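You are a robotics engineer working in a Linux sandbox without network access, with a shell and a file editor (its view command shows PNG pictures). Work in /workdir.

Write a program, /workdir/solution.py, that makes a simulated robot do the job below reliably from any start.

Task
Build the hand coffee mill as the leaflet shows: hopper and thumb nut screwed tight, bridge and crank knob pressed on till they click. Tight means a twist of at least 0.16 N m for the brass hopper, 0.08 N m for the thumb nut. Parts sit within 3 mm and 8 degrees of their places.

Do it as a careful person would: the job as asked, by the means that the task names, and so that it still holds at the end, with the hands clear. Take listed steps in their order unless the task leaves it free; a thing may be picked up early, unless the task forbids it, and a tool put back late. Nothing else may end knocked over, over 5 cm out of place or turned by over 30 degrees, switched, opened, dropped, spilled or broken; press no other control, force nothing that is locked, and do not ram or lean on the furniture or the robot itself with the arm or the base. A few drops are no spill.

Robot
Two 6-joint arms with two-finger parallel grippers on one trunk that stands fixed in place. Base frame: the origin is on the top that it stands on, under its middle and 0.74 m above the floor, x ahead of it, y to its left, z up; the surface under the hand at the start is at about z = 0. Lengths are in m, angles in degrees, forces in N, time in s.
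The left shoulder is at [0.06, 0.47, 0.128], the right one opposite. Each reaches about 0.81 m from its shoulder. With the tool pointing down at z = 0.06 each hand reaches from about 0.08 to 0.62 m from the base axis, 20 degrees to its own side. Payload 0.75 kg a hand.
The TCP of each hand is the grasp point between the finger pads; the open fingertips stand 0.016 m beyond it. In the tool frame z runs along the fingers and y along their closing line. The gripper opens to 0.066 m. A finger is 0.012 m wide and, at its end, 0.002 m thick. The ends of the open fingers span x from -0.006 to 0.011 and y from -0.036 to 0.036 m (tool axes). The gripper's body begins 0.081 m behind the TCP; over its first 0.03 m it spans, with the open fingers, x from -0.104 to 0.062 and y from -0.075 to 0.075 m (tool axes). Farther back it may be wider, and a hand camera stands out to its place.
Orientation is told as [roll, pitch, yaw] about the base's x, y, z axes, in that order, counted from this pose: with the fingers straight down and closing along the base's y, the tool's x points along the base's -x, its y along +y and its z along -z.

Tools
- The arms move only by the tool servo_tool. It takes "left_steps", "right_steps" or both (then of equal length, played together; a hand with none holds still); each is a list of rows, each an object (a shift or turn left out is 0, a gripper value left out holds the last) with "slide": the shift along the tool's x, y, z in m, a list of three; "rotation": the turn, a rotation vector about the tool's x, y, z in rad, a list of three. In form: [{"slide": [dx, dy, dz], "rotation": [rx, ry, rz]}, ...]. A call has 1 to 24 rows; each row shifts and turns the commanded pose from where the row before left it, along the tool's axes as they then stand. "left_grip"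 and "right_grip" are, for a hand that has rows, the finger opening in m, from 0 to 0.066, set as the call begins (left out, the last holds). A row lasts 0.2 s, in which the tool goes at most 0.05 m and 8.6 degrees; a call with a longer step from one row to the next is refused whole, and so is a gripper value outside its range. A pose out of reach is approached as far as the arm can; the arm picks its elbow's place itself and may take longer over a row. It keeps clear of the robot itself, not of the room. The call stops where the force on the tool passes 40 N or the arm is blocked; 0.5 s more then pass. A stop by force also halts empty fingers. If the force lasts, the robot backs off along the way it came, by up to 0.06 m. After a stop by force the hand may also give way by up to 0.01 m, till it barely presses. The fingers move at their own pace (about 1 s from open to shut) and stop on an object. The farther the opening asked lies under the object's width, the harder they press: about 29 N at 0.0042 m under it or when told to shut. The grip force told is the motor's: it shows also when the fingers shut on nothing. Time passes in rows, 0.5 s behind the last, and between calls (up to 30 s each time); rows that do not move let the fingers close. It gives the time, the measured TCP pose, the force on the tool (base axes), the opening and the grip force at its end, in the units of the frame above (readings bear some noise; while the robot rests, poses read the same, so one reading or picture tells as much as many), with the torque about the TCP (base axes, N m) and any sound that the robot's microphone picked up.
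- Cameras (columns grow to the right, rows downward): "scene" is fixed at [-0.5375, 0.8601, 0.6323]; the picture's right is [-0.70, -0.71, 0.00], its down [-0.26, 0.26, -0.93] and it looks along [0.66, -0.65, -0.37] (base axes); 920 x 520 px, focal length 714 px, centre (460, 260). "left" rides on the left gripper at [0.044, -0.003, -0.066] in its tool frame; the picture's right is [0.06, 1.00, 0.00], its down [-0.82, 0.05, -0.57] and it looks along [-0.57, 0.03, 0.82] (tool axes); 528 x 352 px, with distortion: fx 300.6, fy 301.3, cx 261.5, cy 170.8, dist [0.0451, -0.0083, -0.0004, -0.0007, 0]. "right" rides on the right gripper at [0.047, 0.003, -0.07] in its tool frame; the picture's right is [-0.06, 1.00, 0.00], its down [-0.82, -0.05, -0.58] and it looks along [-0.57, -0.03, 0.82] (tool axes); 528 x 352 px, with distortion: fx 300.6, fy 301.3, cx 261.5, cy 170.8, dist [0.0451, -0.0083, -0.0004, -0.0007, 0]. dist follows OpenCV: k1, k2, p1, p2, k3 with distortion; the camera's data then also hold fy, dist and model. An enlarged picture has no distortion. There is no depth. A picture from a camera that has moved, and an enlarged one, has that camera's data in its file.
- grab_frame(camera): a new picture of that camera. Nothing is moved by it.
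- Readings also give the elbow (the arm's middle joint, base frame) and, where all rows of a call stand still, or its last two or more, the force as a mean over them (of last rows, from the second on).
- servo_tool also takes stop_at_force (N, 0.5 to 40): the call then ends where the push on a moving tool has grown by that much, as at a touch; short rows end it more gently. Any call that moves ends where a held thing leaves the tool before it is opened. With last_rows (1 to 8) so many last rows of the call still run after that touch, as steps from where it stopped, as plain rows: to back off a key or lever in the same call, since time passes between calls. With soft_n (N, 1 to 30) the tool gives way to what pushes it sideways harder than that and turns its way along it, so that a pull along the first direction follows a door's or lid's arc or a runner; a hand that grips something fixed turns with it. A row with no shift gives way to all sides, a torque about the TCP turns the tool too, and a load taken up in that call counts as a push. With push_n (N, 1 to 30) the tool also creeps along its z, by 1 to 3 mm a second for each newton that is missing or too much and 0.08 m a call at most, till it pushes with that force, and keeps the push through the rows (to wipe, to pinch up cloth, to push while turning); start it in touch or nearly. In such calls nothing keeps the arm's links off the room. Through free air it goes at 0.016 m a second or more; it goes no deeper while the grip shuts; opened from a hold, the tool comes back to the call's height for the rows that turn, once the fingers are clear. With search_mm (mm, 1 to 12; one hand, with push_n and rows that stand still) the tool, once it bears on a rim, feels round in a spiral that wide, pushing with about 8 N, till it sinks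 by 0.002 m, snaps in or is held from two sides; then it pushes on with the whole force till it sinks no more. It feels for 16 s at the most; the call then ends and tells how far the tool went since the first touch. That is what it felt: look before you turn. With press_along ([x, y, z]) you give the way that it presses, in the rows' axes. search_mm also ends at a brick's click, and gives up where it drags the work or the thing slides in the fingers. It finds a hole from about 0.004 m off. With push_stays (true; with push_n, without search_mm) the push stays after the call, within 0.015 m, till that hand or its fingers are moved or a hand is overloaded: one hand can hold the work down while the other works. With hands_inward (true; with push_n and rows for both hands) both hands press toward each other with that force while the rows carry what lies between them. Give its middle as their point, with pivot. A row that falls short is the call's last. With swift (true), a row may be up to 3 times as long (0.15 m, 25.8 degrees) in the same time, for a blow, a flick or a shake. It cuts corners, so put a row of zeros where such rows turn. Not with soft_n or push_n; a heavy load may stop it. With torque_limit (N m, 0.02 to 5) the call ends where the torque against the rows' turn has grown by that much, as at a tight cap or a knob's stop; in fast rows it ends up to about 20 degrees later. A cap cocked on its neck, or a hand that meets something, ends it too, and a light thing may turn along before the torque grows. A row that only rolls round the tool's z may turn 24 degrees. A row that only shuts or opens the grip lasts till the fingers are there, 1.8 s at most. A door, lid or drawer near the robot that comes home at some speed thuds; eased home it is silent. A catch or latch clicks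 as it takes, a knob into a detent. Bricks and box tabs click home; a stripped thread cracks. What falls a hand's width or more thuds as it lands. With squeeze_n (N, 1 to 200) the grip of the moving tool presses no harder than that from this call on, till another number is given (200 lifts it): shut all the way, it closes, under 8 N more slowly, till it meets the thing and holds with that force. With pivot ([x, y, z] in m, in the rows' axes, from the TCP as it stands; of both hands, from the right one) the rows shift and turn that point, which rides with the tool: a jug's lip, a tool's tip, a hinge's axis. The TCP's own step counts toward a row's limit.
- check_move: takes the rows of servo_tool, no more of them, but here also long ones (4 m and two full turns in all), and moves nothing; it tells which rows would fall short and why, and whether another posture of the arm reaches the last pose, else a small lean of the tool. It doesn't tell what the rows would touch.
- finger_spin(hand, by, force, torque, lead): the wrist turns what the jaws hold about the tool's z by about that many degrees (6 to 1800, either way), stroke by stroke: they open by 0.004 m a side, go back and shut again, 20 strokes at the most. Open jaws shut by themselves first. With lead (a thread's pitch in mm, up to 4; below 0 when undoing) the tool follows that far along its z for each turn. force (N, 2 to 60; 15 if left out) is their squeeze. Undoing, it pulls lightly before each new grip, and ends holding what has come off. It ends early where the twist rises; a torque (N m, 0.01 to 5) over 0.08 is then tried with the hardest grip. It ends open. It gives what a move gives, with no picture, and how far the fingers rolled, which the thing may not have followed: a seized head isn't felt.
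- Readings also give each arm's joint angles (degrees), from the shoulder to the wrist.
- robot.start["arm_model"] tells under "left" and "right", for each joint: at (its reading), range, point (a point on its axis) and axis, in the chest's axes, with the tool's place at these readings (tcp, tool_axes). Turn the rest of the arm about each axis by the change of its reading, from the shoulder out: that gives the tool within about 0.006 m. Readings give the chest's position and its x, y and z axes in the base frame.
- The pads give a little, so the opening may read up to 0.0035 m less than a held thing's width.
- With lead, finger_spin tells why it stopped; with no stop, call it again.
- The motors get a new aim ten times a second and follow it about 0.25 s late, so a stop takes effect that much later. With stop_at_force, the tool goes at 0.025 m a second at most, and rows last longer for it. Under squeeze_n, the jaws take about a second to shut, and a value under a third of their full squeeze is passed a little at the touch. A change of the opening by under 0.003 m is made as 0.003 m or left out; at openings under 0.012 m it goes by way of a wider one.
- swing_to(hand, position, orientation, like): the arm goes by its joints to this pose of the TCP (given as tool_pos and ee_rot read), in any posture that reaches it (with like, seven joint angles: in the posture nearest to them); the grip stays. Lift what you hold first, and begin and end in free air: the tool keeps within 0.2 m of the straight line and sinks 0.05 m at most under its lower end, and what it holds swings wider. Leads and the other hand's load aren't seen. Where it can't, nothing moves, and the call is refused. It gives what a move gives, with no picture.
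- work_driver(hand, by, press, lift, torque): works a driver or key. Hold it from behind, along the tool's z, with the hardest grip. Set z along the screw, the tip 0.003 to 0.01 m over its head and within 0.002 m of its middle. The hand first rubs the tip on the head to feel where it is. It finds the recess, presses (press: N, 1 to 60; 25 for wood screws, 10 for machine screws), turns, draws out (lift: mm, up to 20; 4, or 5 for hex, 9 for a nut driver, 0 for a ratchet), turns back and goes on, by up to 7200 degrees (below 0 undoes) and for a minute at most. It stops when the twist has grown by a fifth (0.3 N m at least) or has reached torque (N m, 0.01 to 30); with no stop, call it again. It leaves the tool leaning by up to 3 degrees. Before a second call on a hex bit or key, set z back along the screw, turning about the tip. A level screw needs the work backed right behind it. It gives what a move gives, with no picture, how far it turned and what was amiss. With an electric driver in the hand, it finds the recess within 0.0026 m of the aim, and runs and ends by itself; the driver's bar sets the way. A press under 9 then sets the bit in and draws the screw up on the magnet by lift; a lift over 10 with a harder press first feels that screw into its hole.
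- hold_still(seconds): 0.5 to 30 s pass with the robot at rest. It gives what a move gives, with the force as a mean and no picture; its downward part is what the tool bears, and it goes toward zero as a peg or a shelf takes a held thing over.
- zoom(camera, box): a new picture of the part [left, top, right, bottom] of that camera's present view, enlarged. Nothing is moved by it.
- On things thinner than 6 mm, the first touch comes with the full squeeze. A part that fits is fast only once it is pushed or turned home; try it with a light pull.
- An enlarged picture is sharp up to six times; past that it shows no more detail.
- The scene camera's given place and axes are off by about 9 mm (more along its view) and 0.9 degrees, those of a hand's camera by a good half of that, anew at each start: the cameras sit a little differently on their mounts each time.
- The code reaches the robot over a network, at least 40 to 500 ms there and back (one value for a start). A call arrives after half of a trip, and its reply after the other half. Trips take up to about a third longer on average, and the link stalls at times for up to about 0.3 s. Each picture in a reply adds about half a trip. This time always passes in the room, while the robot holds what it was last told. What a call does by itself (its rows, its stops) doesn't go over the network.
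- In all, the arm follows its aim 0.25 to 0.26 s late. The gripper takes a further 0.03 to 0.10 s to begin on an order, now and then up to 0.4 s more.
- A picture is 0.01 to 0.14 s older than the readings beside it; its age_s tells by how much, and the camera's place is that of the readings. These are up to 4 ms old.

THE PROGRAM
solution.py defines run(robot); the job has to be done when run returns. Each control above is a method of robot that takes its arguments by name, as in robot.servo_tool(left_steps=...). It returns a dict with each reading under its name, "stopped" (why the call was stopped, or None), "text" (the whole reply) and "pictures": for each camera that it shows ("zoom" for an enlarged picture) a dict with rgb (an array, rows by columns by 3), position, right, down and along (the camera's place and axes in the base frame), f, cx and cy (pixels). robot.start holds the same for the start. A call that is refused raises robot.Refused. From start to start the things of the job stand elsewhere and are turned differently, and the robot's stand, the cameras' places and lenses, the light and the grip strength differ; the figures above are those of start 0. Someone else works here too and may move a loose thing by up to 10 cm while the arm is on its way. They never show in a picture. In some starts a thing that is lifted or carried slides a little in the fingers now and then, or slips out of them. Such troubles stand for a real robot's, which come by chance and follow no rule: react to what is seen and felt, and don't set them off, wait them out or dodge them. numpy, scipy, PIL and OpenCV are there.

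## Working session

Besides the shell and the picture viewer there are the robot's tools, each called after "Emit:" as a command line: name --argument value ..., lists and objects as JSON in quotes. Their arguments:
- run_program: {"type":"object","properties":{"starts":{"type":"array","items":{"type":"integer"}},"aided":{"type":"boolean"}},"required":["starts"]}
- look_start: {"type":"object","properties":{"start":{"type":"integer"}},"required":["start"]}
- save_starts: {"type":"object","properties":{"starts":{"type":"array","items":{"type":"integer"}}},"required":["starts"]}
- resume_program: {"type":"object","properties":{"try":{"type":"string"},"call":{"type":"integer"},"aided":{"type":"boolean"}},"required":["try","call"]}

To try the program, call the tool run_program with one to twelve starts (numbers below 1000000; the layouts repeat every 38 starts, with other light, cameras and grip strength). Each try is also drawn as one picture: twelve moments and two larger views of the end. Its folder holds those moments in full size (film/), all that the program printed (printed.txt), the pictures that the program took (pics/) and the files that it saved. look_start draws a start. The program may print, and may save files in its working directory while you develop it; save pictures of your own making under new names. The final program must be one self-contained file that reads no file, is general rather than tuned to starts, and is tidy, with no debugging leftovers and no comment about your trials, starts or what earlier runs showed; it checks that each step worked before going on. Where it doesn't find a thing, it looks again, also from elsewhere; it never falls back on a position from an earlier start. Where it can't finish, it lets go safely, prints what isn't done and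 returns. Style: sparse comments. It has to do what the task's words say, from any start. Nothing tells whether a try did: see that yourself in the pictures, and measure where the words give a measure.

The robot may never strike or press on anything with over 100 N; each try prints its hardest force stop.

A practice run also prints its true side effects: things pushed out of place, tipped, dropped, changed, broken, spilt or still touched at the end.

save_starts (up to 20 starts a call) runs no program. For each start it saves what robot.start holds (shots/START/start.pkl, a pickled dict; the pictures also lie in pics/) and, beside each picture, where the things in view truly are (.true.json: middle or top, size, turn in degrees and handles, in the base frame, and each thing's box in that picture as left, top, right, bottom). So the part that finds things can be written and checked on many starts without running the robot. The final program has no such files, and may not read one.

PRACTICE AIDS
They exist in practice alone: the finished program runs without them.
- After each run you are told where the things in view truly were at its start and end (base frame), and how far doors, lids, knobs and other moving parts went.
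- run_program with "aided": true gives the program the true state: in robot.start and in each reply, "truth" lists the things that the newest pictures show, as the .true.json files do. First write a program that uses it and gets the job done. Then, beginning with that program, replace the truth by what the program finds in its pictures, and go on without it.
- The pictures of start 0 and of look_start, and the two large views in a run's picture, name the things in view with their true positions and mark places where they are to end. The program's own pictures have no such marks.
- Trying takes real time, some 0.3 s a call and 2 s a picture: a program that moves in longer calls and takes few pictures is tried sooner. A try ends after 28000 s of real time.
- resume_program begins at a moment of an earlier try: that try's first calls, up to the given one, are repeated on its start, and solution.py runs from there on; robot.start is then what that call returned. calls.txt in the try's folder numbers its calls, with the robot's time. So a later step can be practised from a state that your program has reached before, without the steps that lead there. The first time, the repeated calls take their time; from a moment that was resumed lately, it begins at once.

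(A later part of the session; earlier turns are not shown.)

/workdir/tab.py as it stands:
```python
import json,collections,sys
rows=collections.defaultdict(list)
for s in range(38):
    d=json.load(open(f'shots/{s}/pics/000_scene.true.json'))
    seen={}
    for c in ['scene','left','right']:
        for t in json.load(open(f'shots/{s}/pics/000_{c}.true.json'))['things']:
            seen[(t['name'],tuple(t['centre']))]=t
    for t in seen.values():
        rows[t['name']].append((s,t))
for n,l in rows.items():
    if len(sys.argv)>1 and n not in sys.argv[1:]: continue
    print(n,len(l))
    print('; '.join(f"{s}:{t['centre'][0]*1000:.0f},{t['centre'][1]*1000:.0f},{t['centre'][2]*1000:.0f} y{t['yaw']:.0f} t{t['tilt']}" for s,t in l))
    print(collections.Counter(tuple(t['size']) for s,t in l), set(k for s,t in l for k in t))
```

```bash
cd /workdir; cat src/p5_calib.py src/p6_room.py src/p6a_find.py
```

```text
# ---------------------------------------------------------------- learning the arms' errors

def skew(v):
    return np.array([[0, -v[2], v[1]], [v[2], 0, -v[0]], [-v[1], v[0], 0]])


class Calibration:
    """Joint, bending and camera errors of both arms, fitted to sightings of the case and of the fingertips."""

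    def __init__(self, arms):
        self.arms, self.sightings, self.tips, self.stands, self.misfit = arms, [], {}, [], 0.0

    @property
    def case(self):
        x, y, yaw = self.stands[-1]
        return pose((x, y, 0), EZ * yaw)

    def new_stand(self, T):
        self.stands.append(np.array([T[0, 3], T[1, 3], heading(T[:3, 0])]))

    def add(self, view, fit):
        """A sighting that cannot be squared with the others means that the case has been moved."""
        before, stands, errors = self.misfit, list(self.stands), [arm.errors for arm in self.arms]
        self.sightings.append([view.arm, view.q, *self.in_camera(view, fit, 0.35 * MM, 0.15 * DEG), len(stands) - 1])
        self.solve()
        say('  misfit', round(self.misfit - before))  #D
        if self.misfit - before > 120:
            self.stands, self.sightings[-1][-1] = stands, len(stands)
            for arm, old in zip(self.arms, errors):
                arm.errors = old
            self.new_stand(fit.T)
            self.solve()

    def add_tips(self, view, fit):
        self.tips[view.arm] = self.in_camera(view, fit, 0.15 * MM, 0.15 * DEG)
        self.solve()

    @staticmethod
    def in_camera(view, fit, shift, turn):
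        axes = np.kron(np.eye(2), view.camera[:3, :3])
        doubt = np.linalg.inv(axes.T @ fit.firmness @ axes + stiffness(0.02, 0.2)) + np.linalg.inv(stiffness(shift, turn))
        return inv(view.camera) @ fit.T, np.linalg.inv(doubt)

    def solve(self):
        for _ in range(4):
            n = 32 + 3 * len(self.stands)
            H, g = np.eye(n) * 1e-2, np.zeros(n)
            self.misfit = sum(norm(arm.errors / ERROR_SIZES) ** 2 for arm in self.arms)
            for k, arm in enumerate(self.arms):
                own = np.arange(16 * k, 16 * k + 16)
                H[own, own] += ERROR_SIZES ** -2
                g[own] -= arm.errors / ERROR_SIZES ** 2
                if arm in self.tips:
                    seen, firmness = self.tips[arm]
                    J = np.block([[np.eye(3), -skew(seen[:3, 3])], [np.zeros((3, 3)), np.eye(3)]])
                    miss = gap_to(seen, inv(arm.mount))
                    H[np.ix_(own[6:12], own[6:12])] += J.T @ firmness @ J
                    g[own[6:12]] += J.T @ firmness @ miss
                    self.misfit += miss @ firmness @ miss
            for arm, q, seen, firmness, stand in self.sightings:
                tool, rates, _ = arm.chain(q + arm.bend(q))
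                camera = tool @ arm.mount
                back, where = camera[:3, :3].T, camera @ seen
                rates[:3] += np.cross(rates[3:].T, where[:3, 3] - tool[:3, 3]).T
                J, k = np.zeros((6, n)), 16 * self.arms.index(arm)
                J[:, k:k + 6] = np.vstack([back @ rates[:3], back @ rates[3:]])
                J[:, k + 6:k + 12] = np.block([[np.eye(3), -skew(seen[:3, 3])], [np.zeros((3, 3)), np.eye(3)]])
                J[:, k + 12:k + 16] = J[:, k + 1:k + 5] * arm.load(q)[1:5]
                J[:3, 32 + 3 * stand:34 + 3 * stand], J[3:, 34 + 3 * stand] = -back[:, :2], -back[:, 2]
                x, y, yaw = self.stands[stand]
                miss = gap_to(seen, inv(camera) @ pose((x, y, 0), EZ * yaw))
                miss[3:] -= back[:, 2] * np.round(miss[3:] @ back[:, 2] / (np.pi / 2)) * np.pi / 2
                H += J.T @ firmness @ J
                g += J.T @ firmness @ miss
                self.misfit += miss @ firmness @ miss
            step = np.linalg.solve(H, g)
            for k, arm in enumerate(self.arms):
                arm.errors = arm.errors + step[16 * k:16 * k + 16]
            self.stands = list(np.array(self.stands).reshape(-1, 3) + step[32:].reshape(-1, 3))



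# ---------------------------------------------------------------- keeping clear

FINGER = np.array([(16, -1.5, 9.5, 0, 2.5), (-10, -10.5, 14, 0, 14), (-40, -21, 20, 5, 28), (-81, -21, 20, 5, 42)], float)
HAND_BODY = ([(x, y, -96, 15) for x in (-20, 0, 20) for y in range(-60, 61, 20)] + [(47, 0, -76, 16), (47, 0, -96, 16)]
             + [(x, y, -97, 16) for x in (-42, -66, -90) for y in (-20, 0, 20)]
             + [(0, y, -130, 40) for y in (-25, 25)] + [(-70, 0, -130, 40), (0, 0, -170, 42), (0, 0, -205, 42)])


@lru_cache(64)
def hand_balls(gap_mm):
    balls = list(HAND_BODY)
    for z in (16, 11, 5, -2, -10, -20, -30, -42, -56, -70):
        x0, x1, y0, y1 = (np.interp(-z, -FINGER[:, 0], FINGER[:, k]) for k in range(1, 5))
        balls += [(x, s * (gap_mm / 2 + y), z, 0) for x in np.linspace(x0, x1, 4) for y in (y0, y1) for s in (-1, 1)]
    return np.array(balls) * MM


@lru_cache(64)
def finger_shape(gap_mm):
    shape = Shape()
    for side in (-1, 1):
        def at(x, y, z):
            return x, side * (gap_mm / 2 + y), z
        a, b, b2, c, d = at(-0.94, -0.15, 15.65), at(8.92, 0, 15.9), at(8.92, 1.55, 15.9), at(-10.24, 2.46, -10), at(13.9, 13.57, -10)
        shape.line(a, c, 16).line(a, b, 10).line(b, b2, 1).line(b2, d, 16)
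        shape.hull([at(x, y, 16.2) for x in (-1.2, 9.2) for y in (-0.2, 2)]
                   + [at(x, y, z) for z, x0, x1, y0, y1 in FINGER[1:3] for x in (x0, x1) for y in (y0, y1)])
    return shape


class Thing:
    def __init__(self, kind, T):
        self.kind, self.T = kind, T

    @property
    def middle(self):
        return apply(self.T, self.kind.middle)

    @property
    def solids(self):
        return [(self.T, bulk) for bulk in self.kind.bulk]


def box(middle, half, corner=0.0):
    return np.eye(4), np.r_[middle, half, corner]


class Space:
    """Rounded boxes, and how near balls come to them."""

    def __init__(self, solids):
        backs = np.array([inv(T @ pose(box[:3])) for T, box in solids])
        self.turns, self.shifts = backs[:, :3, :3].transpose(0, 2, 1), backs[:, None, :3, 3]
        boxes = np.array([box for _, box in solids])[:, None]
        self.core, self.corner = boxes[..., 3:6] - boxes[..., 6:] * (1, 1, 0), boxes[..., 6]

    def distances(self, points):
        x, y, z = np.moveaxis(abs(points @ self.turns + self.shifts) - self.core, 2, 0)
        side = np.hypot(np.maximum(x, 0), np.maximum(y, 0)) + np.minimum(np.maximum(x, y), 0) - self.corner
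        return (np.hypot(np.maximum(side, 0), np.maximum(z, 0)) + np.minimum(np.maximum(side, z), 0)).min(0)

    def clearance(self, balls):
        return float((self.distances(balls[:, :3]) - balls[:, 3]).min())


def placed(T, balls):
    return np.c_[apply(T, balls[:, :3]), balls[:, 3]]


def arm_balls(arm, q, gap=None, held=None):
    """Balls round the fingers, the hand, the forearm and what is held."""
    tool, _, pivots = arm.chain(q + arm.bend(q))
    forearm = pivots[2] + np.linspace(0, 0.8, 5)[:, None] * (pivots[4] - pivots[2])
    balls = [placed(tool, hand_balls(round((arm.gap if gap is None else gap) / MM))), np.c_[forearm, (0.055, 0.045, 0.04, 0.04, 0.04)]]
    if held is not None:
        corners = apply(tool @ held.T, held.kind.shape.corners)
        balls.append(np.c_[corners, np.zeros(len(corners))])
    return np.vstack(balls)


def tucked(arm, q, floor, outer):
    """The posture with the hand raised to a height and the wrist drawn into easy reach."""
    T = arm.tool(q)
    wrist = T[:3, 3] - 0.2 * T[:3, 2] - arm.shoulder
    rise = max(floor - T[2, 3], 0)
    out = np.hypot(wrist[0], wrist[1])
    limit = np.sqrt(max(0.57 ** 2 - (wrist[2] + rise) ** 2, 0.04))
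    return arm.solve(shifted(T, np.r_[wrist[:2] * (np.clip(out, 0.3, min(outer, limit)) / out - 1), rise]), q)


def sweep(arm, a, b):
    A, B = arm.tool(a), arm.tool(b)
    rows = max(norm(B[:3, 3] - A[:3, 3]) / 0.036, abs(b - a).max() / (7 * DEG), norm(gap_to(A, B)[3:]) / (7 * DEG), 0.01)
    return [a + s * (b - a) for s in arm.timing(rows)]


def route(arm, space, goal, gap=None, margin=0.02):
    """Motor angles, one set a row, that lead to the goal clear of everything; or None."""
    ends = [(arm.tool(q)[:3, 3], space.clearance(arm_balls(arm, q, gap, arm.held)) - 2 * MM) for q in (arm.q, goal)]

    def clear(q):
        tip = arm.tool(q)[:3, 3]
        need = min(margin, *(room + 0.15 * norm(tip - end) for end, room in ends))
        return space.clearance(arm_balls(arm, q, gap, arm.held)) > need

    def detours():
        yield []
        for floor in (0.08, 0.12, 0.16, 0.2, 0.24, 0.29):
            for outer in (0.6, 0.45, 0.35):
                first, last = tucked(arm, arm.q, floor, outer), tucked(arm, goal, floor, outer)
                yield from ([first], [last], [first, last])
        chance = np.random.default_rng(0)
        for _ in range(150):
            yield [tucked(arm, q + chance.normal(0, 0.2, 6), chance.uniform(0.05, 0.3), 0.6) for q in (arm.q, goal)]

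    for vias in detours():
        if all(arm.room(q) > 0 for q in vias):
            stops = [arm.q] + vias + [goal]
            path = [q for a, b in zip(stops, stops[1:]) for q in sweep(arm, a, b)]
            if all(clear(q) for q in path[2::4] + path):
                return path
    return None


# ---------------------------------------------------------------- finding things on the table

FLAT = stiffness((0.02, 0.02, 1.5 * MM), (0.5 * DEG, 0.5 * DEG, 10 * DEG))
FREE = stiffness(0.01, 10 * DEG)
WIDE = (10, 8, 6, 4, 3, 2, 1.5, 1.2)
ROLLS = (0, 25, -25, 50, 90, -90, 180)


def unhidden(view, points, blockers=()):
    seen = view.inside(view.pixels(points)) & (view.local(points)[:, 2] > 0.01)
    for shape, where in [*view.blockers, *blockers]:
        back = inv(where)
        seen[seen] = ~shape.hides(apply(back, points[seen]), apply(back, view.eye))
    return seen


def tones(view, points):
    u, v = np.clip(view.pixels(points).round().astype(int), 0, view.size - 1).T
    return view.tone[v, u]


def brightness(view, points):
    return np.log(tones(view, points) - 20).mean(1)


def painted(view, points, paint):
    return np.log(tones(view, points)) @ paint[:3] > paint[3]


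def like_turn(T, near):
    """Of the case's four like turns, the one nearest to another pose."""
    off = heading(T[:3, 0]) - heading(near[:3, 0])
    return T @ pose(turn=EZ * (wrap(off, np.pi / 2) - off))


def find_case(view, around, reach):
    found, steps = [], np.arange(-reach, reach + 0.01, 0.06)
    for x, y, yaw in product(steps, steps, np.arange(0, 90, 15) * DEG):
        T = pose(around * (1, 1, 0) + (x, y, 0), EZ * yaw)
        if view.inside(view.pixels(apply(T, CASE.middle))):
            found += slide_search(view, PLAIN_CASE, T, 0.04 * view.f / norm(T[:3, 3] - view.eye), keep=1, same_height=True, finest=3.0)
    found.sort(key=lambda item: -item[0])
    fits = [refine([view], PLAIN_CASE, T, stiffness(0.03, 10 * DEG), (), (10, 8) + WIDE) for _, T in found[:6]]
    return max(fits, key=lambda fit: fit.score * min(fit.count, 150), default=Fit(np.eye(4), 0, 0, None))


def match_case(view, T):
    """The case near this pose, however it may have been turned."""
    fits = [match(view, PLAIN_CASE, T, FREE, 0.03, depths=(0.93, 1, 1.07))]
    fits += [refine([view], PLAIN_CASE, fits[0].T @ pose(turn=EZ * yaw * DEG), FREE, (), WIDE) for yaw in range(-40, 41, 8)]
    return max(fits, key=lambda fit: fit.score * min(fit.count, 150))


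def opening_marks(view, T):
    """How much the front of a case that stands so looks like the drawer's opening; nothing if it is not in view."""
    eye = apply(inv(T), view.eye)
    way = unit(eye - (0, -0.052, 0.03))
    faces = [np.array(list(product(xs, [-52], range(20, 42, 3)))) * MM for xs in ((-45, -40, -35, 35, 40, 45), range(-22, 23, 4))]
    pillars, gap = (apply(T, p[unhidden(view, apply(T, p)) & ~PLAIN_CASE.hides(p, eye)]) for p in faces)
    _, pixels, normals, _, _ = outline(view, JAMBS, T, [(PLAIN_CASE, T)])
    if way[1] > -0.4 or abs(way[0]) > 0.75 or min(len(pillars), len(gap), len(pixels)) < 9:
        return []
    miss, clear = nearest_edges(view, pixels, normals, 1.5)
    darker = np.median(brightness(view, pillars)) - np.median(brightness(view, gap))
    return [darker + 0.5 * np.mean(clear * np.exp(-0.5 * (miss / 1.3) ** 2))]


def find_front(sights, T):
    """By what angle the case's pose must be turned for its front to be the side with the opening."""
    def marks(turn):
        turned = T @ pose(turn=EZ * turn)
        seen = [mark for view, fit in sights for mark in opening_marks(view, like_turn(fit.T, turned))]
        say('  face', round(turn / DEG), np.array(seen))  #D
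        return np.median(seen) if seen else 0.48 - 0.02 * turned[0, 1]
    return max(np.arange(4) * np.pi / 2, key=marks)


def find_patch(views, rim, inward, xs, ys):
    """Where a flat outline is greyer inside than the wood round it: the contrast and the pose."""
    grid = np.dstack(np.meshgrid(*[np.arange(-150, 150) * 5 * MM] * 2, [0], indexing='ij')).reshape(-1, 3)
    total, count = np.zeros(len(grid)), np.zeros(len(grid))
    for view in views:
        seen = unhidden(view, grid)
        tone = tones(view, grid[seen])
        total[seen] += np.log(tone[:, 2] / tone[:, 0])
        count[seen] += 1
    grey = np.where(count > 0, total / np.maximum(count, 1), np.nan).reshape(300, 300)
    middles = np.array(list(product(np.arange(*xs, 4 * MM), np.arange(*ys, 4 * MM))))
    found = []
    for yaw in np.arange(-24, 25, 2) * DEG:
        turn = rot(EZ * yaw)[:2, :2].T
        a, b = (np.round((middles[:, None] + (rim + k * inward) @ turn) / (5 * MM)).astype(int) + 150 for k in (6 * MM, -6 * MM))
        contrast = np.nan_to_num(np.clip(grey[a[..., 0], a[..., 1]] - grey[b[..., 0], b[..., 1]], -0.25, 0.25)).mean(1)
        found.append((contrast.max(), pose((*middles[contrast.argmax()], 0), EZ * yaw)))
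    return max(found, key=lambda item: item[0])


def find_board(views, kind, side):
    shape = kind.shape
    inward = np.cross(EZ, shape.tangents)[::2, :2]
    contrast, T = find_patch(views, shape.points[::2, :2], inward, (0.24, 0.48), sorted((0.17 * side, 0.4 * side)))
    return Thing(kind, refine(views, shape, T, FLAT, (), WIDE).T) if contrast > 0.08 else None


def find_leaflet(views, beyond):
    foot = np.c_[np.zeros(40), np.linspace(-0.2, 0.2, 40)]
    contrast, T = find_patch(views, foot, EX[:2], (beyond, 0.62), (-0.28, -0.279))
    return Thing(LEAFLET, T @ LEAFLET_SLOPE) if contrast > 0.05 else None


def spots(view):
    """Places on the table round which edges run in more than one direction."""
    cos2, sin2 = (a[SLIDE + 2:-SLIDE - 2, SLIDE + 2:-SLIDE - 2] for a in view.grain(2))
    size = np.hypot(cos2, sin2)
    cos2, sin2, size = (cv2.GaussianBlur(a * size ** 6, (0, 0), 6) for a in (cos2, sin2, size))
    busy = size - np.hypot(cos2, sin2)
    rows, cols = np.nonzero((busy >= cv2.dilate(busy, np.ones((21, 21)))) & (busy > 0.025))
    return view.at_height(2 * np.c_[cols, rows] + 0.5, 0.012)


def stances(kind, rolls):
    """The ways a part may stand, lean or lie, with its middle over the origin."""
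    for roll in rolls:
        if kind.round and roll < 0:
            continue
        step = 360 if kind.round and roll % 180 == 0 else 30 if kind.size < 0.095 else 8
        for yaw in range(0, 360, step):
            turn = rot(EZ * yaw * DEG) @ rot(EX * roll * DEG)
            yield pose((0, 0, 0.006 - ((kind.shape.corners - kind.middle) @ turn[2]).min()), turn) @ pose(-kind.middle)


def likeness(view, kind, T):
    """Whether the part's colour shows inside its outline, times the share of it that is in view."""
    points = apply(T, kind.shape.points[::3])
    middle = points.mean(0)
    share = painted(view, np.vstack([middle + (points - middle) * k for k in (0.92, 0.72)]), kind.paint).mean()
    return unhidden(view, points).mean() * min(0.55 + 2.5 * share, 1)


def evidence(view, shape, T, blockers=()):
    """How well clear edges bear out the outline on all its sides."""
    _, pixels, normals, weights, _ = outline(view, shape, T, blockers)
    if len(pixels) < 12:
        return 0.0
    miss, clear = nearest_edges(view, pixels, normals, 1.5)
    hits = clear ** 3 * np.exp(-0.5 * (miss / 1.3) ** 2)
    x, y = (pixels - pixels.mean(0)).T
    sides = ((np.arctan2(y, x) + np.pi) / (np.pi / 4)).astype(int)
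    shares = [np.average(hits[sides == side], weights=weights[sides == side]) for side in set(sides)]
    return float(np.exp(np.log(np.add(shares, 0.03)).mean()))


def hole_down(view, T):
    """The nut's pose with its hole at the foot, and whether an end of it is in view."""
    way = unit(apply(inv(T), view.eye) - NUT.middle)[2]
    ring = np.array([level(a) for a in np.arange(24) * np.pi / 12])
    inner, outer = (brightness(view, apply(T, np.vstack([ring * r * MM for r in radii]) + EZ * NUT.height * (way > 0)))
                    for radii in ((1, 2, 3), (6.5, 8, 9.5)))
    darker = np.percentile(outer, 30) - np.percentile(inner, 15)
    say('  nut end', round(way, 2), round(darker, 2))  #D
    if abs(way) > 0.35 and (darker > 0.3) == (way > 0):
        T = T @ pose(EZ * NUT.height, EX * np.pi)
    return T, abs(way) > 0.35


def knob_in_front(view, T):
    """The drawer's pose with its knob at the end that shows brass, and whether one does."""
    knob = np.array(list(product((-4, 0, 4), (-61, -59, -57), (17, 20, 23)))) * MM
    ends = [T, T @ pose(turn=EZ * np.pi)]
    shares = [np.mean(painted(view, apply(end, knob), BRASS) & unhidden(view, apply(end, knob))) for end in ends]
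    say('  knob ends', np.array(shares))  #D
    return ends[int(shares[1] > shares[0])], abs(shares[1] - shares[0]) > 0.3


def tidied(kind, T):
    """The same pose, with a tilt too small to measure left out and a round part's y axis level."""
    if kind in (BEARING, SPACER) and T[2, 2] < 0:
        T = T @ pose(EZ * kind.height, EX * np.pi)
    tilt, middle = tilt_of(T), apply(T, kind.middle)
    if tilt * kind.size < 3 * MM:
        turn = rot(EZ * heading(T[:3, 0]))
    else:
        turn = rot(EZ * heading(T[:3, 2])) @ rot(EY * tilt) if kind.round else T[:3, :3]
    return pose(middle, turn) @ pose(-kind.middle)


def best_fits(kind, searches, rolls, blockers, keep=8):
    """The likeliest poses of a part round the given (view, place, reach), each with its rating."""
    found = []
    for view, place, reach in searches:
        pixels = reach * view.f / norm(place - view.eye)
        found += [(score, view, there) for T in stances(kind, rolls)
                  for score, there in slide_search(view, kind.shape, shifted(T, place), pixels, keep=1, same_height=True)]
    found = sorted(found, key=lambda item: -item[0])[:40 * keep]
    found.sort(key=lambda item: -item[0] * likeness(item[1], kind, item[2]))
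    rated, tried = [], []
    for _, view, T in found:
        middle = apply(T, kind.middle)
        if len(tried) < keep * min(len(searches), 3) and sum(norm(middle - other) < 0.03 for other in tried) < keep:
            tried.append(middle)
            T = refine([view], kind.shape, T, FREE, blockers, WIDE).T
            rated.append((evidence(view, kind.shape, T, blockers) * likeness(view, kind, T), T))
    return sorted(rated, key=lambda item: -item[0])


def find_part(views, kind, rolls, space):
    """Searches the busy spots that no other thing explains."""
    reach, searches = min(0.45 * kind.size, 0.045) + 0.008, []
    for view in views:
        places, done = spots(view), []
        for place in places[unhidden(view, places)]:
            sight = place + np.arange(0, 0.4, 0.015)[:, None] * (view.eye - place)
            if space.distances(sight).min() > 4 * MM and all(norm(place - other) > 0.5 * reach for other in done):
                done.append(place)
                searches.append((view, place * (1, 1, 0), reach))
    return best_fits(kind, searches, rolls, ())
```

```bash
cd /workdir; cat src/p7_bench.py src/p8_hands.py
```

```text
# ---------------------------------------------------------------- the bench and what is on it

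TILES = [(0.07, 0.3), (0.07, 0.18), (0.2, 0.15), (0.2, 0.27), (0.2, 0.39), (0.33, 0.39), (0.33, 0.27), (0.33, 0.15),
         (0.46, 0.15), (0.46, 0.27), (0.46, 0.39)]
OUTER_TILES = [(0.1, 0.08), (0.2, 0.08), (0.33, 0.03), (0.46, 0.03), (0.58, 0.03), (0.58, 0.15), (0.58, 0.27), (0.58, 0.39),
               (0.46, 0.51), (0.33, 0.51), (-0.06, 0.15), (-0.06, 0.27)]
LEFT_PARTS = (DRAWER, HOPPER, RING, BEARING, BEARING, CONE, SPINDLE)
RIGHT_PARTS = (LID, BRIDGE, CRANK, NUT, KNOB, SPACER)


class Bench:
    """Knows where things are, and moves the arms among them. Built parts are posed relative to the case."""

    def __init__(self, robot):
        self.arms = self.left, self.right = [Arm(robot, side) for side in ('left', 'right')]
        self.calibration = Calibration(self.arms)
        self.case, self.built, self.loose, self.fixed, self.boards = None, [], [], [], []
        self.room = [box((0, -1.095, 0), (2, 0.5, 2)), box((0, 0, 0), (0.06, 0.06, 1), 0.06)]
        for arm in self.arms:
            foot = arm.shoulder * (1, 1, 0)
            self.room += [box(foot, (0.105, 0.105, 0.022), 0.04), box(foot, (0.07, 0.07, 0.16), 0.07)]
        self.unseen = {self.left: [box((0.3, 0.35, 0), (0.7, 0.35, 0.145))],
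                       self.right: [box((0.3, -0.35, 0), (0.7, 0.35, 0.145)), box((0.82, 0, 0), (0.3, 0.7, 0.28))]}

    def other(self, arm):
        return self.right if arm is self.left else self.left

    def mill(self):
        return [self.case] + [Thing(part.kind, self.case.T @ part.T) for part in self.built] if self.case else []

    def things(self, without=()):
        return [thing for thing in self.loose + self.fixed + ([] if self.case in without else self.mill()) if thing not in without]

    def shapes(self, without=()):
        return [(thing.kind.shape, thing.T) for thing in self.things(without) if thing.kind is not LEAFLET]

    def clutter(self, without=()):
        """All that stands on the table or the boards."""
        return self.room + [solid for thing in self.things(without) for solid in thing.solids] + [
            solid for board in self.boards for solid in board.solids[1:]]

    def space(self, arm, without=()):
        other = self.other(arm)
        balls = [ball for ball in arm_balls(other, other.q) if ball[3] > 0.03] + [np.r_[apply(other.tool(), -0.04 * EZ), 0.05]]
        return Space(self.clutter(without) + [board.solids[0] for board in self.boards] + sum(self.unseen.values(), [])
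                     + [box((0, 0, -0.5), (2, 2, 0.5))] + [box(ball[:3], [ball[3]] * 3, ball[3]) for ball in balls])

    def off_boards(self, points):
        """How far points on the table lie outside the boards; below 0 inside."""
        sides = [(abs(apply(inv(board.T), points)[..., :2]) - (0.14, 0.13)).max(-1) for board in self.boards]
        return np.min(sides + [np.ones(np.shape(points)[:-1])], 0)

    def go(self, arm, goal, grip=None):
        path = None if goal is None else route(arm, self.space(arm), goal, grip)
        if path is None:
            raise Trouble('the %s arm has no free way' % arm.side)
        arm.parked = False
        arm.play(path, grip)

    def park(self, arm):
        if not arm.parked:
            self.go(arm, arm.solve(pose((0.33, 0.39 * arm.sign, 0.26), hand_turn(-0.3 * arm.sign))), None if arm.held else OPEN)
            arm.parked = True

    def visit(self, arm, target, distance, turn=0, lean=0):
        """Brings the camera to a free place from which it sees the target, as near as may be to the one asked for."""
        if not self.other(arm).busy:
            self.park(self.other(arm))
        space, facing = self.space(arm), heading(target - arm.shoulder) + turn * DEG * arm.sign
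        options = product((0, 20, -20, 45, -45, 90, -90), (0, 10, -10, 20, -20, 32), (0, 0.03, 0.06, 0.1))
        for aside, more, farther in sorted(options, key=lambda o: abs(o[0]) / 2 + abs(o[1]) + 400 * o[2]):
            q = arm.solve(arm.pose_to_see(target, facing + aside * DEG, (lean + more) * DEG, distance + farther))
            if arm.room(q) > 3 * DEG:
                balls = arm_balls(arm, q, None if arm.held else OPEN, arm.held)
                if space.clearance(balls) > 0.018 and (balls[:, 2] - balls[:, 3]).min() > 0.082:
                    return self.go(arm, q, None if arm.held else OPEN)
        raise Trouble('the %s arm has no place to look from' % arm.side)

    def learn_fingers(self, arm):
        for gap in (0.02, OPEN):
            arm.grip(gap)
            view = arm.snap([110, 20, 418, 225])
            fingers, view.blockers = view.blockers[0][0].bare(), []
            fit = match(view, fingers, view.tool, stiffness(6 * MM, 0.5 * DEG), 0.016, depths=(0.86, 0.93, 1, 1.07, 1.15))
            say('fingers', arm.side, fit.score, gap_to(view.tool, fit.T) / U)  #D
            self.calibration.add_tips(view, fit)

    def seek_case(self, arm):
        around = self.case.middle if self.case else np.array([0.36, 0, 0.045])
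        for turn, distance in ((0, 0.34), (45, 0.34), (-45, 0.4)):
            self.visit(arm, around, distance, turn)
            view = arm.look()
            fit = find_case(view, around, 0.15)
            note('case', view, fit)  #D
            if fit.score > 0.42 and tilt_of(fit.T) < 15 * DEG:
                self.calibration.new_stand(like_turn(fit.T, self.case.T) if self.case else fit.T)
                self.calibration.add(view, fit)
                self.case = Thing(CASE, self.calibration.case)
                return view, fit
        raise Trouble('the case is not to be seen')

    def sight_case(self, arm, turn=0, lean=0, distance=0.25):
        self.visit(arm, self.case.middle, distance, turn, lean)
        view = arm.look(self.case.middle, 0.2)
        fit = match_case(view, self.case.T)
        note('case', view, fit, self.case.T)  #D
        if fit.score < 0.52:
            return self.seek_case(arm)
        self.calibration.add(view, fit)
        self.case.T = self.calibration.case
        return view, fit

    def face_front(self, sights):
        self.case.T = self.case.T @ pose(turn=EZ * find_front(sights, self.case.T))
        self.calibration.stands[-1][2] = heading(self.case.T[:3, 0])

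    def calibrate(self):
        sights = []
        for arm in self.arms:
            self.learn_fingers(arm)
        for arm in self.arms:
            sights.append(self.seek_case(arm))
            for turn, lean, distance in ((0, 15, 0.28), (55, 10, 0.27), (-50, 5, 0.27), (90, 20, 0.28), (0, -15, 0.25)):
                sights.append(self.sight_case(arm, turn, lean, distance))
        self.face_front(sights + [self.sight_case(self.left)])

    def tile(self, arm, x, y):
        target = np.array([x, y * arm.sign, 0.02])
        self.visit(arm, target, 0.31, 0, np.interp(norm((target - arm.shoulder)[:2]), (0.15, 0.5), (-38, -10)))
        return arm.snap((112, 71, 412, 271))

    def survey(self):
        """Maps both halves of the table. A part that is missed here is searched for when it is needed."""
        for arm, kind, parts in ((self.left, BURR_BOARD, LEFT_PARTS), (self.right, CRANK_BOARD, RIGHT_PARTS)):
            if arm not in self.unseen:
                continue
            views = [self.tile(arm, *place) for place in TILES]
            board = find_board(views, kind, arm.sign)
            if board is None:
                raise Trouble('the %s is not to be seen' % kind.name)
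            beside = Thing(HOLDER, board.T @ HOLDER_PLACE) if arm is self.left else find_leaflet(views, board.T[0, 3] + 0.12)
            if beside is None:
                raise Trouble('the leaflet is not to be seen')
            say('board', board.T[:3, 3] / MM, heading(board.T[:3, 0]) / DEG, beside.T[:3, 3] / MM)  #D
            self.boards.append(board)
            self.fixed.append(beside)
            del self.unseen[arm]
            wanted = [part for part in parts if part is not SPINDLE]
            if arm is self.left:
                self.loose.append(Thing(SPINDLE, beside.T))
            for part in parts:
                if part in wanted:
                    self.pick_out(arm, part, wanted, views)

    def pick_out(self, arm, kind, wanted, views):
        """Looks closely at the likeliest places of a part, and notes whichever wanted part is there."""
        tried = []
        for rolls, least in ((ROLLS[:1], 0.62), (ROLLS, 0.3)):
            for rating, T in find_part(views, kind, rolls, Space(self.clutter())):
                middle = apply(T, kind.middle)
                fresh = all(norm(middle - other) > 0.025 for other in tried) and Space(self.clutter()).distances(middle[None])[0] > 2 * MM
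                if rating > least and fresh and len(tried) < 5:
                    say('try', kind.name, rating, middle / MM)  #D
                    tried.append(middle)
                    thing = self.examine(arm, list(dict.fromkeys([kind] + wanted)), middle)
                    if thing:
                        self.loose.insert(0, thing)
                        wanted.remove(thing.kind)
                        if thing.kind is kind:
                            return thing
        return None

    def examine(self, arm, kinds, middle, known=None):
        """Looks at a place from a few sides, and gives the part that is there, if any."""
        kind, without, best = kinds[0], [known], (0, None, None)
        reach, clutter = max(0.015, 0.25 * kind.size), Space(self.clutter(without))
        place = np.r_[middle[:2], max(middle[2] - kind.height / 2 - 0.012, 0) if known else 0]
        for count, (turn, lean) in enumerate(((0, -5), (55, 5), (-55, 5), (110, 0))):
            self.visit(arm, middle, 0.16 + 0.5 * kind.size, turn, lean)
            view = arm.look(middle, kind.size + 2 * reach)
            for k in kinds:
                fits = best_fits(k, [(view, place, reach)], ROLLS, self.shapes(without))
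                for rating, T in [fit for fit in fits if clutter.distances(apply(fit[1], k.middle)[None])[0] > -3 * MM or place[2]][:1]:
                    T, sure = hole_down(view, T) if k is NUT else knob_in_front(view, T) if k is DRAWER else (T, True)
                    best = max(best, (rating * (1 if sure else 0.8), k, T), key=lambda item: item[0])
                    note(k.name, view, Fit(T, rating, 0, None))  #D
            if best[0] > 0.66 or best[0] < (0.15, 0.3, 0.38, 0)[count]:
                break
        say('examined', kind.name, best[0], best[1] and (best[1].name, apply(best[2], best[1].middle) / MM, tilt_of(best[2]) / DEG))  #D
        return self.rested(Thing(best[1], tidied(*best[1:]))) if best[0] > 0.45 else None

    def rested(self, thing):
        """Sets a part's height so that it stands on the table or a board, where it nearly does."""
        corners = apply(thing.T, thing.kind.shape.corners)
        low = corners[corners[:, 2] < corners[:, 2].min() + 1.5 * MM].mean(0)
        outside, z = self.off_boards(low), corners[:, 2].min()
        ground = 0.009 * (outside < 0 if abs(outside) > 0.008 else z > 0.004)
        if abs(ground - z) < 0.008:
            thing.T = shifted(thing.T, EZ * (ground - z))
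        return thing

    def arm_for(self, kind):
        return self.left if kind in LEFT_PARTS else self.right

    def locate(self, kind):
        """A fresh look at a loose part: where it was last, else all over the table, beginning near there."""
        arm = self.arm_for(kind)
        known = next((thing for thing in self.loose if thing.kind is kind), None)
        last = known.middle if known else np.array([0.3, 0.25 * arm.sign, 0])
        if known:
            thing = self.examine(arm if last[1] * arm.sign > -0.08 else self.other(arm), [kind], last, known)
            self.loose.remove(known)
            if thing:
                self.loose.insert(0, thing)
                return thing
        places = [(arm, x, y) for arm in self.arms for x, y in TILES + OUTER_TILES if arm is self.left or x < 0.5 or y < 0.1]
        for arm, x, y in sorted(places, key=lambda p: norm(last[:2] - (p[1], p[2] * p[0].sign))):
            thing = self.pick_out(arm, kind, [kind], [self.tile(arm, x, y)])
            if thing:
                return thing
        raise Trouble('the %s is not to be found' % kind.name)


# ---------------------------------------------------------------- taking and putting down

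PAD = np.array([3.5, 0, 13]) * MM
UPRIGHT = (0, 8, -8, 16, -16)
STEEP = UPRIGHT + (25, -25, 35, -35, 45, -45, 55, -55, 70, -70, 90, -90, 110, -110, 135, -135)
ALL_ROUND = np.arange(0, 360, 20) * DEG


def grip_pose(grip, way, lean):
    """The tool's pose on a part; the more it leans, the higher the pads sit, to keep the fingertips up."""
    x, y, _, tips, top, _ = grip
    height = min(tips + 3 * np.cos(lean) + 5.5 * abs(np.sin(lean)), top - 1.5)
    return pose(np.array([x, y, height]) * MM, hand_turn(way, lean)) @ pose(-PAD)


def strain(arm, *postures):
    """How awkward postures are; without end if one is out of reach."""
    room = min(arm.room(q) for q in postures) / DEG
    return np.inf if room <= 0 else abs(postures[0][5]) / DEG / 40 + abs(postures[0][3]) / DEG / 20 + max(13 - room, 0) / 2


class Grip:
    def __init__(self, cost, over, opening, width, T):
        self.cost, self.over, self.opening, self.width, self.T = cost, over, opening, width, T


class Handler(Bench):
    def plan_grip(self, arm, thing, leans, usable, failed=()):
        """The best free grip on a part, or None. `usable` gives the cost of going on with it from the part's pose in the hand."""
        kind, space, itself = thing.kind, self.space(arm, [thing]), Space(thing.solids)
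        best, later = Grip(np.inf, *[None] * 4), {}
        for lean, (rank, grip) in product(leans, enumerate(kind.grips)):
            for way in range(0, 360, 15) if grip[5] is None else [grip[5]]:
                G = grip_pose(grip, way * DEG, lean * DEG)
                cost = min(abs(lean), 45 + abs(lean) / 10) + 2 * rank + 15 * sum(norm(gap_to(G, old)[3:]) < 0.4 for old in failed)
                key = (lean, rank, 0 if kind.round else way)
                if cost + later.get(key, 0) >= best.cost or (thing.T @ G)[2, 2] > -0.5:
                    continue
                on = arm.solve(thing.T @ G)
                back = np.clip(kind.height - grip[3] * MM, 0.008, 0.035) + 0.012
                over = arm.solve(thing.T @ G @ pose(-back * EZ), on) if arm.room(on) > 0 else None
                cost += strain(arm, on, over)
                if cost + later.get(key, 0) >= best.cost:
                    continue
                for spare, short in product((12, 7), (0, 2)):
                    opening = min((grip[2] + spare) * MM, OPEN)
                    balls = [arm_balls(arm, on + share * (over - on), opening) for share in (short * MM / back, 0.5, 1)]
                    if space.clearance(np.vstack(balls)) > 0.6 * MM and itself.clearance(balls[0][balls[0][:, 3] > 0]) > 2 * MM:
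                        aside = space.clearance(np.vstack([balls[0] + np.r_[4 * MM * level(a), 0] for a in np.arange(4) * np.pi / 2]))
                        cost += 12 - spare + 4 * short + 3 * max(-aside / MM, 0)
                        if cost < best.cost and key not in later:
                            later[key] = usable(arm, inv(G))
                        if cost + later.get(key, 0) < best.cost:
                            best = Grip(cost + later[key], over, opening, grip[2] * MM, G @ pose(-short * MM * EZ))
                        break
        say('grip', kind.name, best.cost, best.over is not None and (np.arccos(-best.T[2, 2]) / DEG, best.opening, best.over / DEG))  #D
        return best if best.over is not None else None

    def plan_put(self, arm, held, target, rise, ahead=0.0, turns=ALL_ROUND, without=()):
        """The cost and the best turn about the target's axis in which the arm can lower a part onto it."""
        space, options = self.space(arm, without), []
        for turn in turns:
            tool = target @ pose(turn=EZ * turn) @ inv(held)
            low = arm.solve(tool) if tool[2, 2] < -0.5 else None
            if arm.room(low) > 0:
                high = [arm.solve(shifted(tool, rise * EZ - out * tool[:3, 0] * (1, 1, 0)), low) for out in (0, ahead)]
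                options.append((strain(arm, low, *high), turn, low, high[0]))
        for cost, turn, *postures in sorted(options, key=lambda option: option[0]):
            if cost < np.inf and min(space.clearance(arm_balls(arm, q)) for q in postures) > -MM:
                return cost, turn
        return np.inf, None

    def close_on(self, arm, thing, grip):
        """Shuts the fingers on a part after a last look. False if it isn't there, or isn't between them."""
        self.go(arm, grip.over, grip.opening)
        kind, loose_tilt = thing.kind, 0.5 if tilt_of(thing.T) < 0.1 * DEG else 4
        view = arm.look(thing.middle, kind.size + 0.024)
        prior = stiffness((8 * MM, 8 * MM, 3 * MM), np.array([loose_tilt, loose_tilt, 4]) * DEG)
        fit = match(view, kind.shape, thing.T, prior, 0.01, self.shapes([thing]), depths=(1,))
        note(kind.name, view, fit, thing.T)  #D
        if fit.score < 0.38:
            return False
        goal = fit.T @ grip.T
        arm.settle(goal @ pose(EZ * (inv(goal) @ arm.tool())[2, 3]), 0.8 * MM, 3)
        arm.move(goal, 0.05)
        arm.settle(goal, 0.7 * MM, 3)
        say('at grip', (inv(goal) @ arm.tool())[:3, 3] / MM)  #D
        held = inv(arm.tool()) @ fit.T
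        arm.grip(0)
        say('gap', arm.gap / MM)  #D
        if not -3.5 * MM < arm.gap - grip.width < 1.5 * MM:
            arm.grip(grip.opening)
            arm.move(goal @ pose(-0.03 * EZ), 0.05)
            return False
        arm.held = Thing(kind, shifted(held, -EY * (held @ grip.T)[1, 3]))
        return True

    def take(self, arm, thing, grip, failed):
        failed.append(grip.T)
        if not self.close_on(arm, thing, grip):
            return False
        self.loose.remove(thing)
        self.rise(arm, 0.04 if thing.kind is SPINDLE else 0.02)
        self.see_held(arm)
        return True

    def rise(self, arm, by):
        """Lifts the hand straight up; over the mill, till it is above the spindle."""
        tool = arm.tool()
        lowest = arm_balls(arm, arm.q, held=arm.held)[:, 2].min()
        if self.case and norm((tool[:3, 3] - self.case.middle)[:2]) < 0.045:
            by = max(by, (0.198 if any(part.kind is SPINDLE for part in self.built) else 0.1) - lowest)
        arm.move(shifted(tool, by * EZ), 0.06, learn=False)

    def see_held(self, arm):
        """Measures how the part sits in the fingers, where it may have slid or swung."""
        held = arm.held
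        view = arm.look(apply(arm.tool(), held.middle), held.kind.size + 0.016)
        view.blockers.pop()
        axes = np.kron(np.eye(2), view.tool[:3, :3])
        prior = axes @ stiffness((4 * MM, 1 * MM, 4 * MM), (2 * DEG, 8 * DEG, 3 * DEG)) @ axes.T
        fits = []
        for swing in (0, 12, -12, 25, -25):
            start = view.tool @ pose(PAD, EY * swing * DEG) @ pose(-PAD) @ held.T
            fits.append(match(view, held.kind.shape, start, prior, 0.008 if swing else 0.004, depths=(1,)))
            if fits[0].score > 0.6:
                break
        fit = max(fits, key=lambda fit: fit.score * min(fit.count, 60))
        note(held.kind.name, view, fit, view.tool @ held.T, 'held')  #D
        if fit.score < 0.33:
            raise Trouble('the %s does not sit well in the fingers' % held.kind.name)
        held.T = inv(view.tool) @ fit.T

    def let_go(self, arm, more=0.009):
        arm.relax()
        arm.grip(arm.gap + more)
        arm.held = None

    def free_spots(self, kind, without):
        """Flat, roomy places in easy reach of the arm that builds with this part."""
        arm = self.arm_for(kind)
        places = np.array([(x, y * arm.sign, 0.012) for x in np.arange(0.06, 0.5, 0.015) for y in np.arange(0.11, 0.4, 0.015)])
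        outside, reach = self.off_boards(places), np.hypot(*(places - arm.shoulder)[:, :2].T)
        room = np.minimum(Space(self.clutter(without)).distances(places) - kind.size / 2, 0.07)
        worth = room - 0.3 * abs(reach - 0.36) - (abs(outside) < kind.size / 2 + 0.008)
        places[:, 2], chosen = 0.009 * (outside < 0), []
        for place in places[np.argsort(-worth)]:
            if len(chosen) < 4 and all(norm(place - other) > 0.06 for other in chosen):
                chosen.append(place)
        return chosen

    def plan_lay(self, arm, kind, held, without=()):
        """The cost and the pose of putting a part down: upright if the hand can, else on its side."""
        for quarter, place in product((0, 1, -1), self.free_spots(kind, without)):
            stance = pose(turn=unit(held[1, :3] * (1, 1, 0)) * quarter * np.pi / 2) @ pose(-kind.middle)
            stance[2, 3] -= apply(stance, kind.shape.corners)[:, 2].min()
            cost, turn = self.plan_put(arm, held @ inv(stance), pose(place), 0.025, without=without)
            if turn is not None:
                return cost + 80 * abs(quarter), pose(place, EZ * turn) @ stance
        return np.inf, None

    def lay_down(self, arm):
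        held = arm.held
        target = self.plan_lay(arm, held.kind, held.T)[1]
        if target is None:
            raise Trouble('there is no place to put the %s down' % held.kind.name)
        self.go(arm, arm.solve(shifted(target @ inv(held.T), 0.025 * EZ)))
        arm.move(shifted(target @ inv(held.T), -1.5 * MM * EZ), 0.03, learn=False)
        self.let_go(arm)
        self.loose.insert(0, Thing(held.kind, target))
        arm.move(shifted(arm.tool() @ pose(-0.03 * EZ), 0.01 * EZ), 0.05, learn=False)

    def rearrange(self, thing, failed):
        """Puts a part that lies badly at a free place, and stands it up."""
        for arm in sorted(self.arms, key=lambda arm: norm(thing.middle - arm.shoulder)):
            self.park(self.other(arm))
            grip = self.plan_grip(arm, thing, STEEP, lambda arm, held: self.plan_lay(arm, thing.kind, held, [thing])[0], failed)
            if grip:
                if self.take(arm, thing, grip, failed):
                    self.lay_down(arm)
                    failed.clear()
                return
        raise Trouble('the %s cannot be gripped where it lies' % thing.kind.name)

    def fetch(self, kind, usable, leans=UPRIGHT):
        arm, failed = self.arm_for(kind), []
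        for _ in range(8):
            thing = self.locate(kind)
            grip = self.plan_grip(arm, thing, leans, usable, failed)
            if grip is None:
                self.rearrange(thing, failed)
            elif self.take(arm, thing, grip, failed):
                return arm
        raise Trouble('the %s could not be taken' % kind.name)

    def note_fall(self, thing):
        if thing.kind is not CASE:
            self.loose.insert(0, Thing(thing.kind, pose((thing.middle - thing.kind.middle) * (1, 1, 0))))

    def back_off(self, arm):
        """After trouble: frees the hand, and puts down what it holds."""
        arm.busy = False
        if arm.held and (arm.held.kind is CASE or arm.gap < min(grip[2] for grip in arm.held.kind.grips) * MM - 4 * MM):
            arm.lose()
        if arm.dropped:
            self.note_fall(arm.dropped)
            arm.dropped = None
        if arm.parked:
            return
        if not arm.held:
            arm.grip(arm.gap + 0.012)
        if arm.tool()[2, 2] > -0.5:
            arm.move(arm.tool() @ pose(-0.045 * EZ), 0.05, learn=False)
        elif self.space(arm).clearance(arm_balls(arm, arm.q, held=arm.held)) < 0.012:
            self.rise(arm, 0.025)
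        if arm.held:
            self.lay_down(arm)
```

```bash
cd /workdir; ls dev; cat dev/build.py; cat dev/notes.py; cat dev/sv.py; python3 tab.py case | head -8
```

```text
__pycache__
a1.py
a10.py
a11.py
a12.py
a13.py
a14.py
a15.py
a16.py
a17.py
a18.py
a19.py
a2.py
a20.py
a21.py
a22.py
a23.py
a24.py
a25.py
a26.py
a27.py
a28.py
a29.py
a3.py
a30.py
a31.py
a32.py
a33.py
a34.py
a35.py
a36.py
a37.py
a38.py
a39.py
a4.py
a40.py
a41.py
a42.py
a43.py
a44.py
a45.py
a5.py
a6.py
a7.py
a8.py
a9.py
build.py
cal7.pkl
calls.py
case.pkl
e.py
f.py
h.py
hexshape.py
mont.py
notes.py
o.sh
pr.sh
s1.py
s2.py
shapes0.py
sv.py
t1.py
t2.py
t3.py
t4.py
t5.py
t6.py
vz.py
x0.py
"""build.py final | build.py [LAST step] [run folder, first step]"""
import glob,sys
src=''.join(open(f).read() for f in sorted(glob.glob('/workdir/src/p*.py')))
a=sys.argv[1:]
if a==['final']: src=''.join(l for l in src.splitlines(True) if not l.rstrip().endswith('#D'))
else:
    src+='\n\nimport sys; sys.path.insert(0,"/workdir/dev")\nfrom x0 import Log,truth\nLAST=%s; RESUME=%r\n'%(a[0] if a else 99,(a[1],int(a[2])) if len(a)>2 else None)+open('/workdir/dev/h.py').read()
    if len(a)>2: print([l for l in open(f'/workdir/runs/{a[1]}/out.txt') if l.startswith(f'===== {a[2]} ')])
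open('/workdir/solution.py','w').write(src.rstrip()+'\n')
compile(src,'solution.py','exec')
from vz import *
def noted(run):
    L=load(f'/workdir/runs/{run}/log.pkl'); out=[]; last=None
    for n,name,kw,d in L:
        if name=='zoom': last=(n,d['pictures']['zoom'])
        if name=='note' and 'view' in kw:
            v=mkview(last[1]); k,T,cam=kw['view']; v.camera=cam; v.tool=kw['tool']; v.kw=kw
            v.blockers=[(finger_shape(round(kw['gap']/MM,1)),kw['tool'])]
            if kw['held'] and kw['tag']!='held': v.blockers.append((KB[kw['held'][0]].shape,kw['tool']@kw['held'][1]))
            out.append((last[0],k,T,v))
    return out
KB={k.name:k for k in list(globals().values()) if isinstance(k,Kind)}; KB['mill']=CASE
if __name__=='__main__':
    import argparse
    a=argparse.ArgumentParser(); a.add_argument('run'); a.add_argument('-n',type=int,nargs='*'); a.add_argument('-k',nargs='*'); a.add_argument('-g',type=float,default=1.6); a.add_argument('-c',type=int,default=3); a.add_argument('-s',type=float,default=1); a.add_argument('-x',action='store_true'); a=a.parse_args()
    ims=[]
    for n,k,T,v in noted(a.run):
        if a.n and n not in a.n or a.k and k not in a.k: continue
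        im=draw(v,[] if a.x else [(KB[k].shape,T)],s=a.s,gain=a.g); cv2.putText(im,f'{n} {k}',(3,13),0,0.45,(0,255,255),1); ims.append(im)
    mont(ims,cols=a.c,w=int(528*a.s)); print(len(ims))
from vz import *
import x0,functools
np.set_printoptions(precision=2,suppress=True,linewidth=200)
KN={'mill case':CASE,'grounds drawer':DRAWER,'ball bearing':BEARING,'spindle':SPINDLE,'cone burr':CONE,'ring burr':RING,'brass hopper':HOPPER,'bearing bridge':BRIDGE,'hopper lid':LID,'spacer':SPACER,'crank':CRANK,'thumb nut':NUT,'crank knob':KNOB}
def survey(path):
    L=x0.load(glob.glob(f'/workdir/runs/{path}/log.pkl')[0]); out=[]; last=None; tr={}
    for n,name,kw,d in L:
        if 'truth' in d:
            for t in x0.truth(d): tr[t['name'],tuple(t['centre'])]=t
        if name=='zoom': last=d['pictures']['zoom']
        if name=='note' and 'view' in kw:
            v=mkview(last); v.tag,v.T,v.camera=kw['view']; v.side=kw['side']; v.tool=kw['tool']; v.blockers=[(finger_shape(round(kw['gap']/MM,1)),v.tool)]; v.n=n; out.append(v)
    return out,list(tr.values())
```

```bash
cd /workdir; grep -n "=====" runs/041_start14/out.txt; awk '/===== 10/,/===== 11/' runs/041_start14/out.txt | cut -c1-170 | tail -32; echo; awk '/===== 10/,/===== 11/' runs/041_start2/out.txt | cut -c1-170 | tail -42
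```

```text
1:===== 0 finding the case call 0 t 0
36:===== 1 finding the parts call 40 t 58
110:===== 2 placing the case call 111 t 158
143:===== 3 the drawer call 145 t 202
168:===== 4 the lower bearing call 193 t 267
187:===== 5 the spindle call 226 t 313
214:===== 6 the cone burr call 272 t 400
238:===== 7 the ring burr call 313 t 468
257:===== 8 the hopper call 347 t 533
278:===== 9 the bridge call 412 t 704
304:===== 10 the upper bearing call 452 t 778
345:===== 11 the lid call 518 t 912
366:===== 12 the spacer call 559 t 988
388:===== 13 the crank call 600 t 1081
419:===== 14 the thumb nut call 666 t 1207
463:===== 15 the crank knob call 818 t 2288
484:===== 16 clearing the hands call 871 t 2399
grip bearing 0.220 (0.00 0.034 [63.4 -10.7 141.3 -1.1 48.4 2.6])
 see#465 bearing 0.94 119 [-0.43 -0.01 0.42 -0.01 -0.07 0.00]
at grip [-0.07 0.32 0.26]
gap 20.9
 held#472 bearing 0.96 106 [0.87 -1.21 -0.08 -0.32 -0.07 -0.00]
 see#474 mill 0.70 335 [-1.6 0.4 -0.4 0.2 0.0 0.3]
 held#475 bearing 0.95 106 [-0.01 0.02 0.02 0.01 0.13 -0.00]
 built#476 spindle 0.67 65 [-2.3 1.3 0.0 -0.6 0.7 0.0]
over 0.189 [-0.2 -0.2 2.0 0.0 0.0 -0.0]
gate 0.189 0 -6.5
down 0.166 2.20
down 0.149 14.6
push 7 17.7 7.4 
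push 7 17.1 9.3 
push 14 13.9 9.6 
push 14 9.4 9.5 
push 14 9.3 13.6 
push 21 3.3 18.7 
push 21 3.3 17.6 
push 28 3.1 25.3 
push 33 3.0 30.3 
push 38 0.48 38.9 
!! 503 Trouble: the left arm stopped in row 2 (left hand): the force on the tool passed its limit at 41 N (the readings are from after the stop).
push 7 13.0 4.2 
push 7 4.6 13.7 
push 7 0.33 11.0 
push 7 0.41 13.8 
push 14 0.31 19.6 
push 21 0.31 22.5 
pressed bearing 0.31
TRUE case [202.0 0.0] y85 t0 z0..90 | drawer [17.0 -2.0] y85 t0 z14..54 | bearing [1.00 0.00] y100 t0 z146..154 | spindle [1.00 0.00] y-150 t0 z59..188 | burr [0.00 0.00]
===== 11 the lid call 518 t 912

===== 10 the upper bearing call 521 t 881
 see#524 bearing 0.86  
examined bearing 0.86 (bearing [165.8 167.9 4.6] 0.36)
grip bearing 0.48 (0.00 0.034 [70.0 4.9 122.5 2.0 53.0 -5.3])
 see#526 bearing 0.92 120 [0.02 0.07 0.32 -0.07 -0.06 0.00]
at grip [-0.23 -0.46 0.45]
gap 20.1
 held#533 bearing 0.95 99 [-0.06 -0.17 0.11 -0.12 0.15 -0.00]
 see#535 mill 0.71 403 [0.25 -0.50 0.27 -0.06 -0.05 0.01]
 held#536 bearing 0.90 99 [0.01 -0.00 -0.05 0.08 0.03 0.00]
 built#537 spindle 0.68 65 [0.1 1.9 0.0 0.6 0.2 0.0]
over 0.189 [-0.2 -0.3 4.7 -0.2 -0.0 0.1]
gate 0.189 0 -7.4
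down 0.166 2.06
down 0.149 16.5
push 7 19.6 3.7 
push 7 19.3 13.6 
push 14 16.9 17.0 
push 14 15.2 12.8 
push 14 15.0 19.7 
push 21 6.9 18.7 
push 21 4.8 18.7 
push 21 3.2 22.6 
push 21 3.1 22.1 
push 28 2.81 30.1 
push 33 2.72 32.5 
push 38 2.55 35.3 
pressed bearing 2.55
 see#566 mill 0.80 483 [-0.10 0.15 -0.05 0.13 0.09 -0.03]
 built#567 bearing 0.96 93 [0.2 0.1 0.4 -2.9 -1.8 0.0]
!! 567 Trouble: the bearing is not right down.
 see#570 mill 0.70 469 [0.14 -0.09 0.30 -0.08 -0.12 -0.09]
push 7 2.43 12.3 
push 7 2.17 12.0 
push 14 2.19 14.6 
push 21 0.132 20.5 
push 21 0.117 20.9 
pressed bearing 0.117
TRUE case [197.0 -4.0] y93 t0 z0..90 | drawer [17.0 2.0] y93 t0 z14..54 | bearing [1.00 1.00] y98 t1 z146..155 | spindle [1.00 1.00] y-163 t0 z59..188 | burr [1.00 0.00] 
===== 11 the lid call 586 t 1010
```

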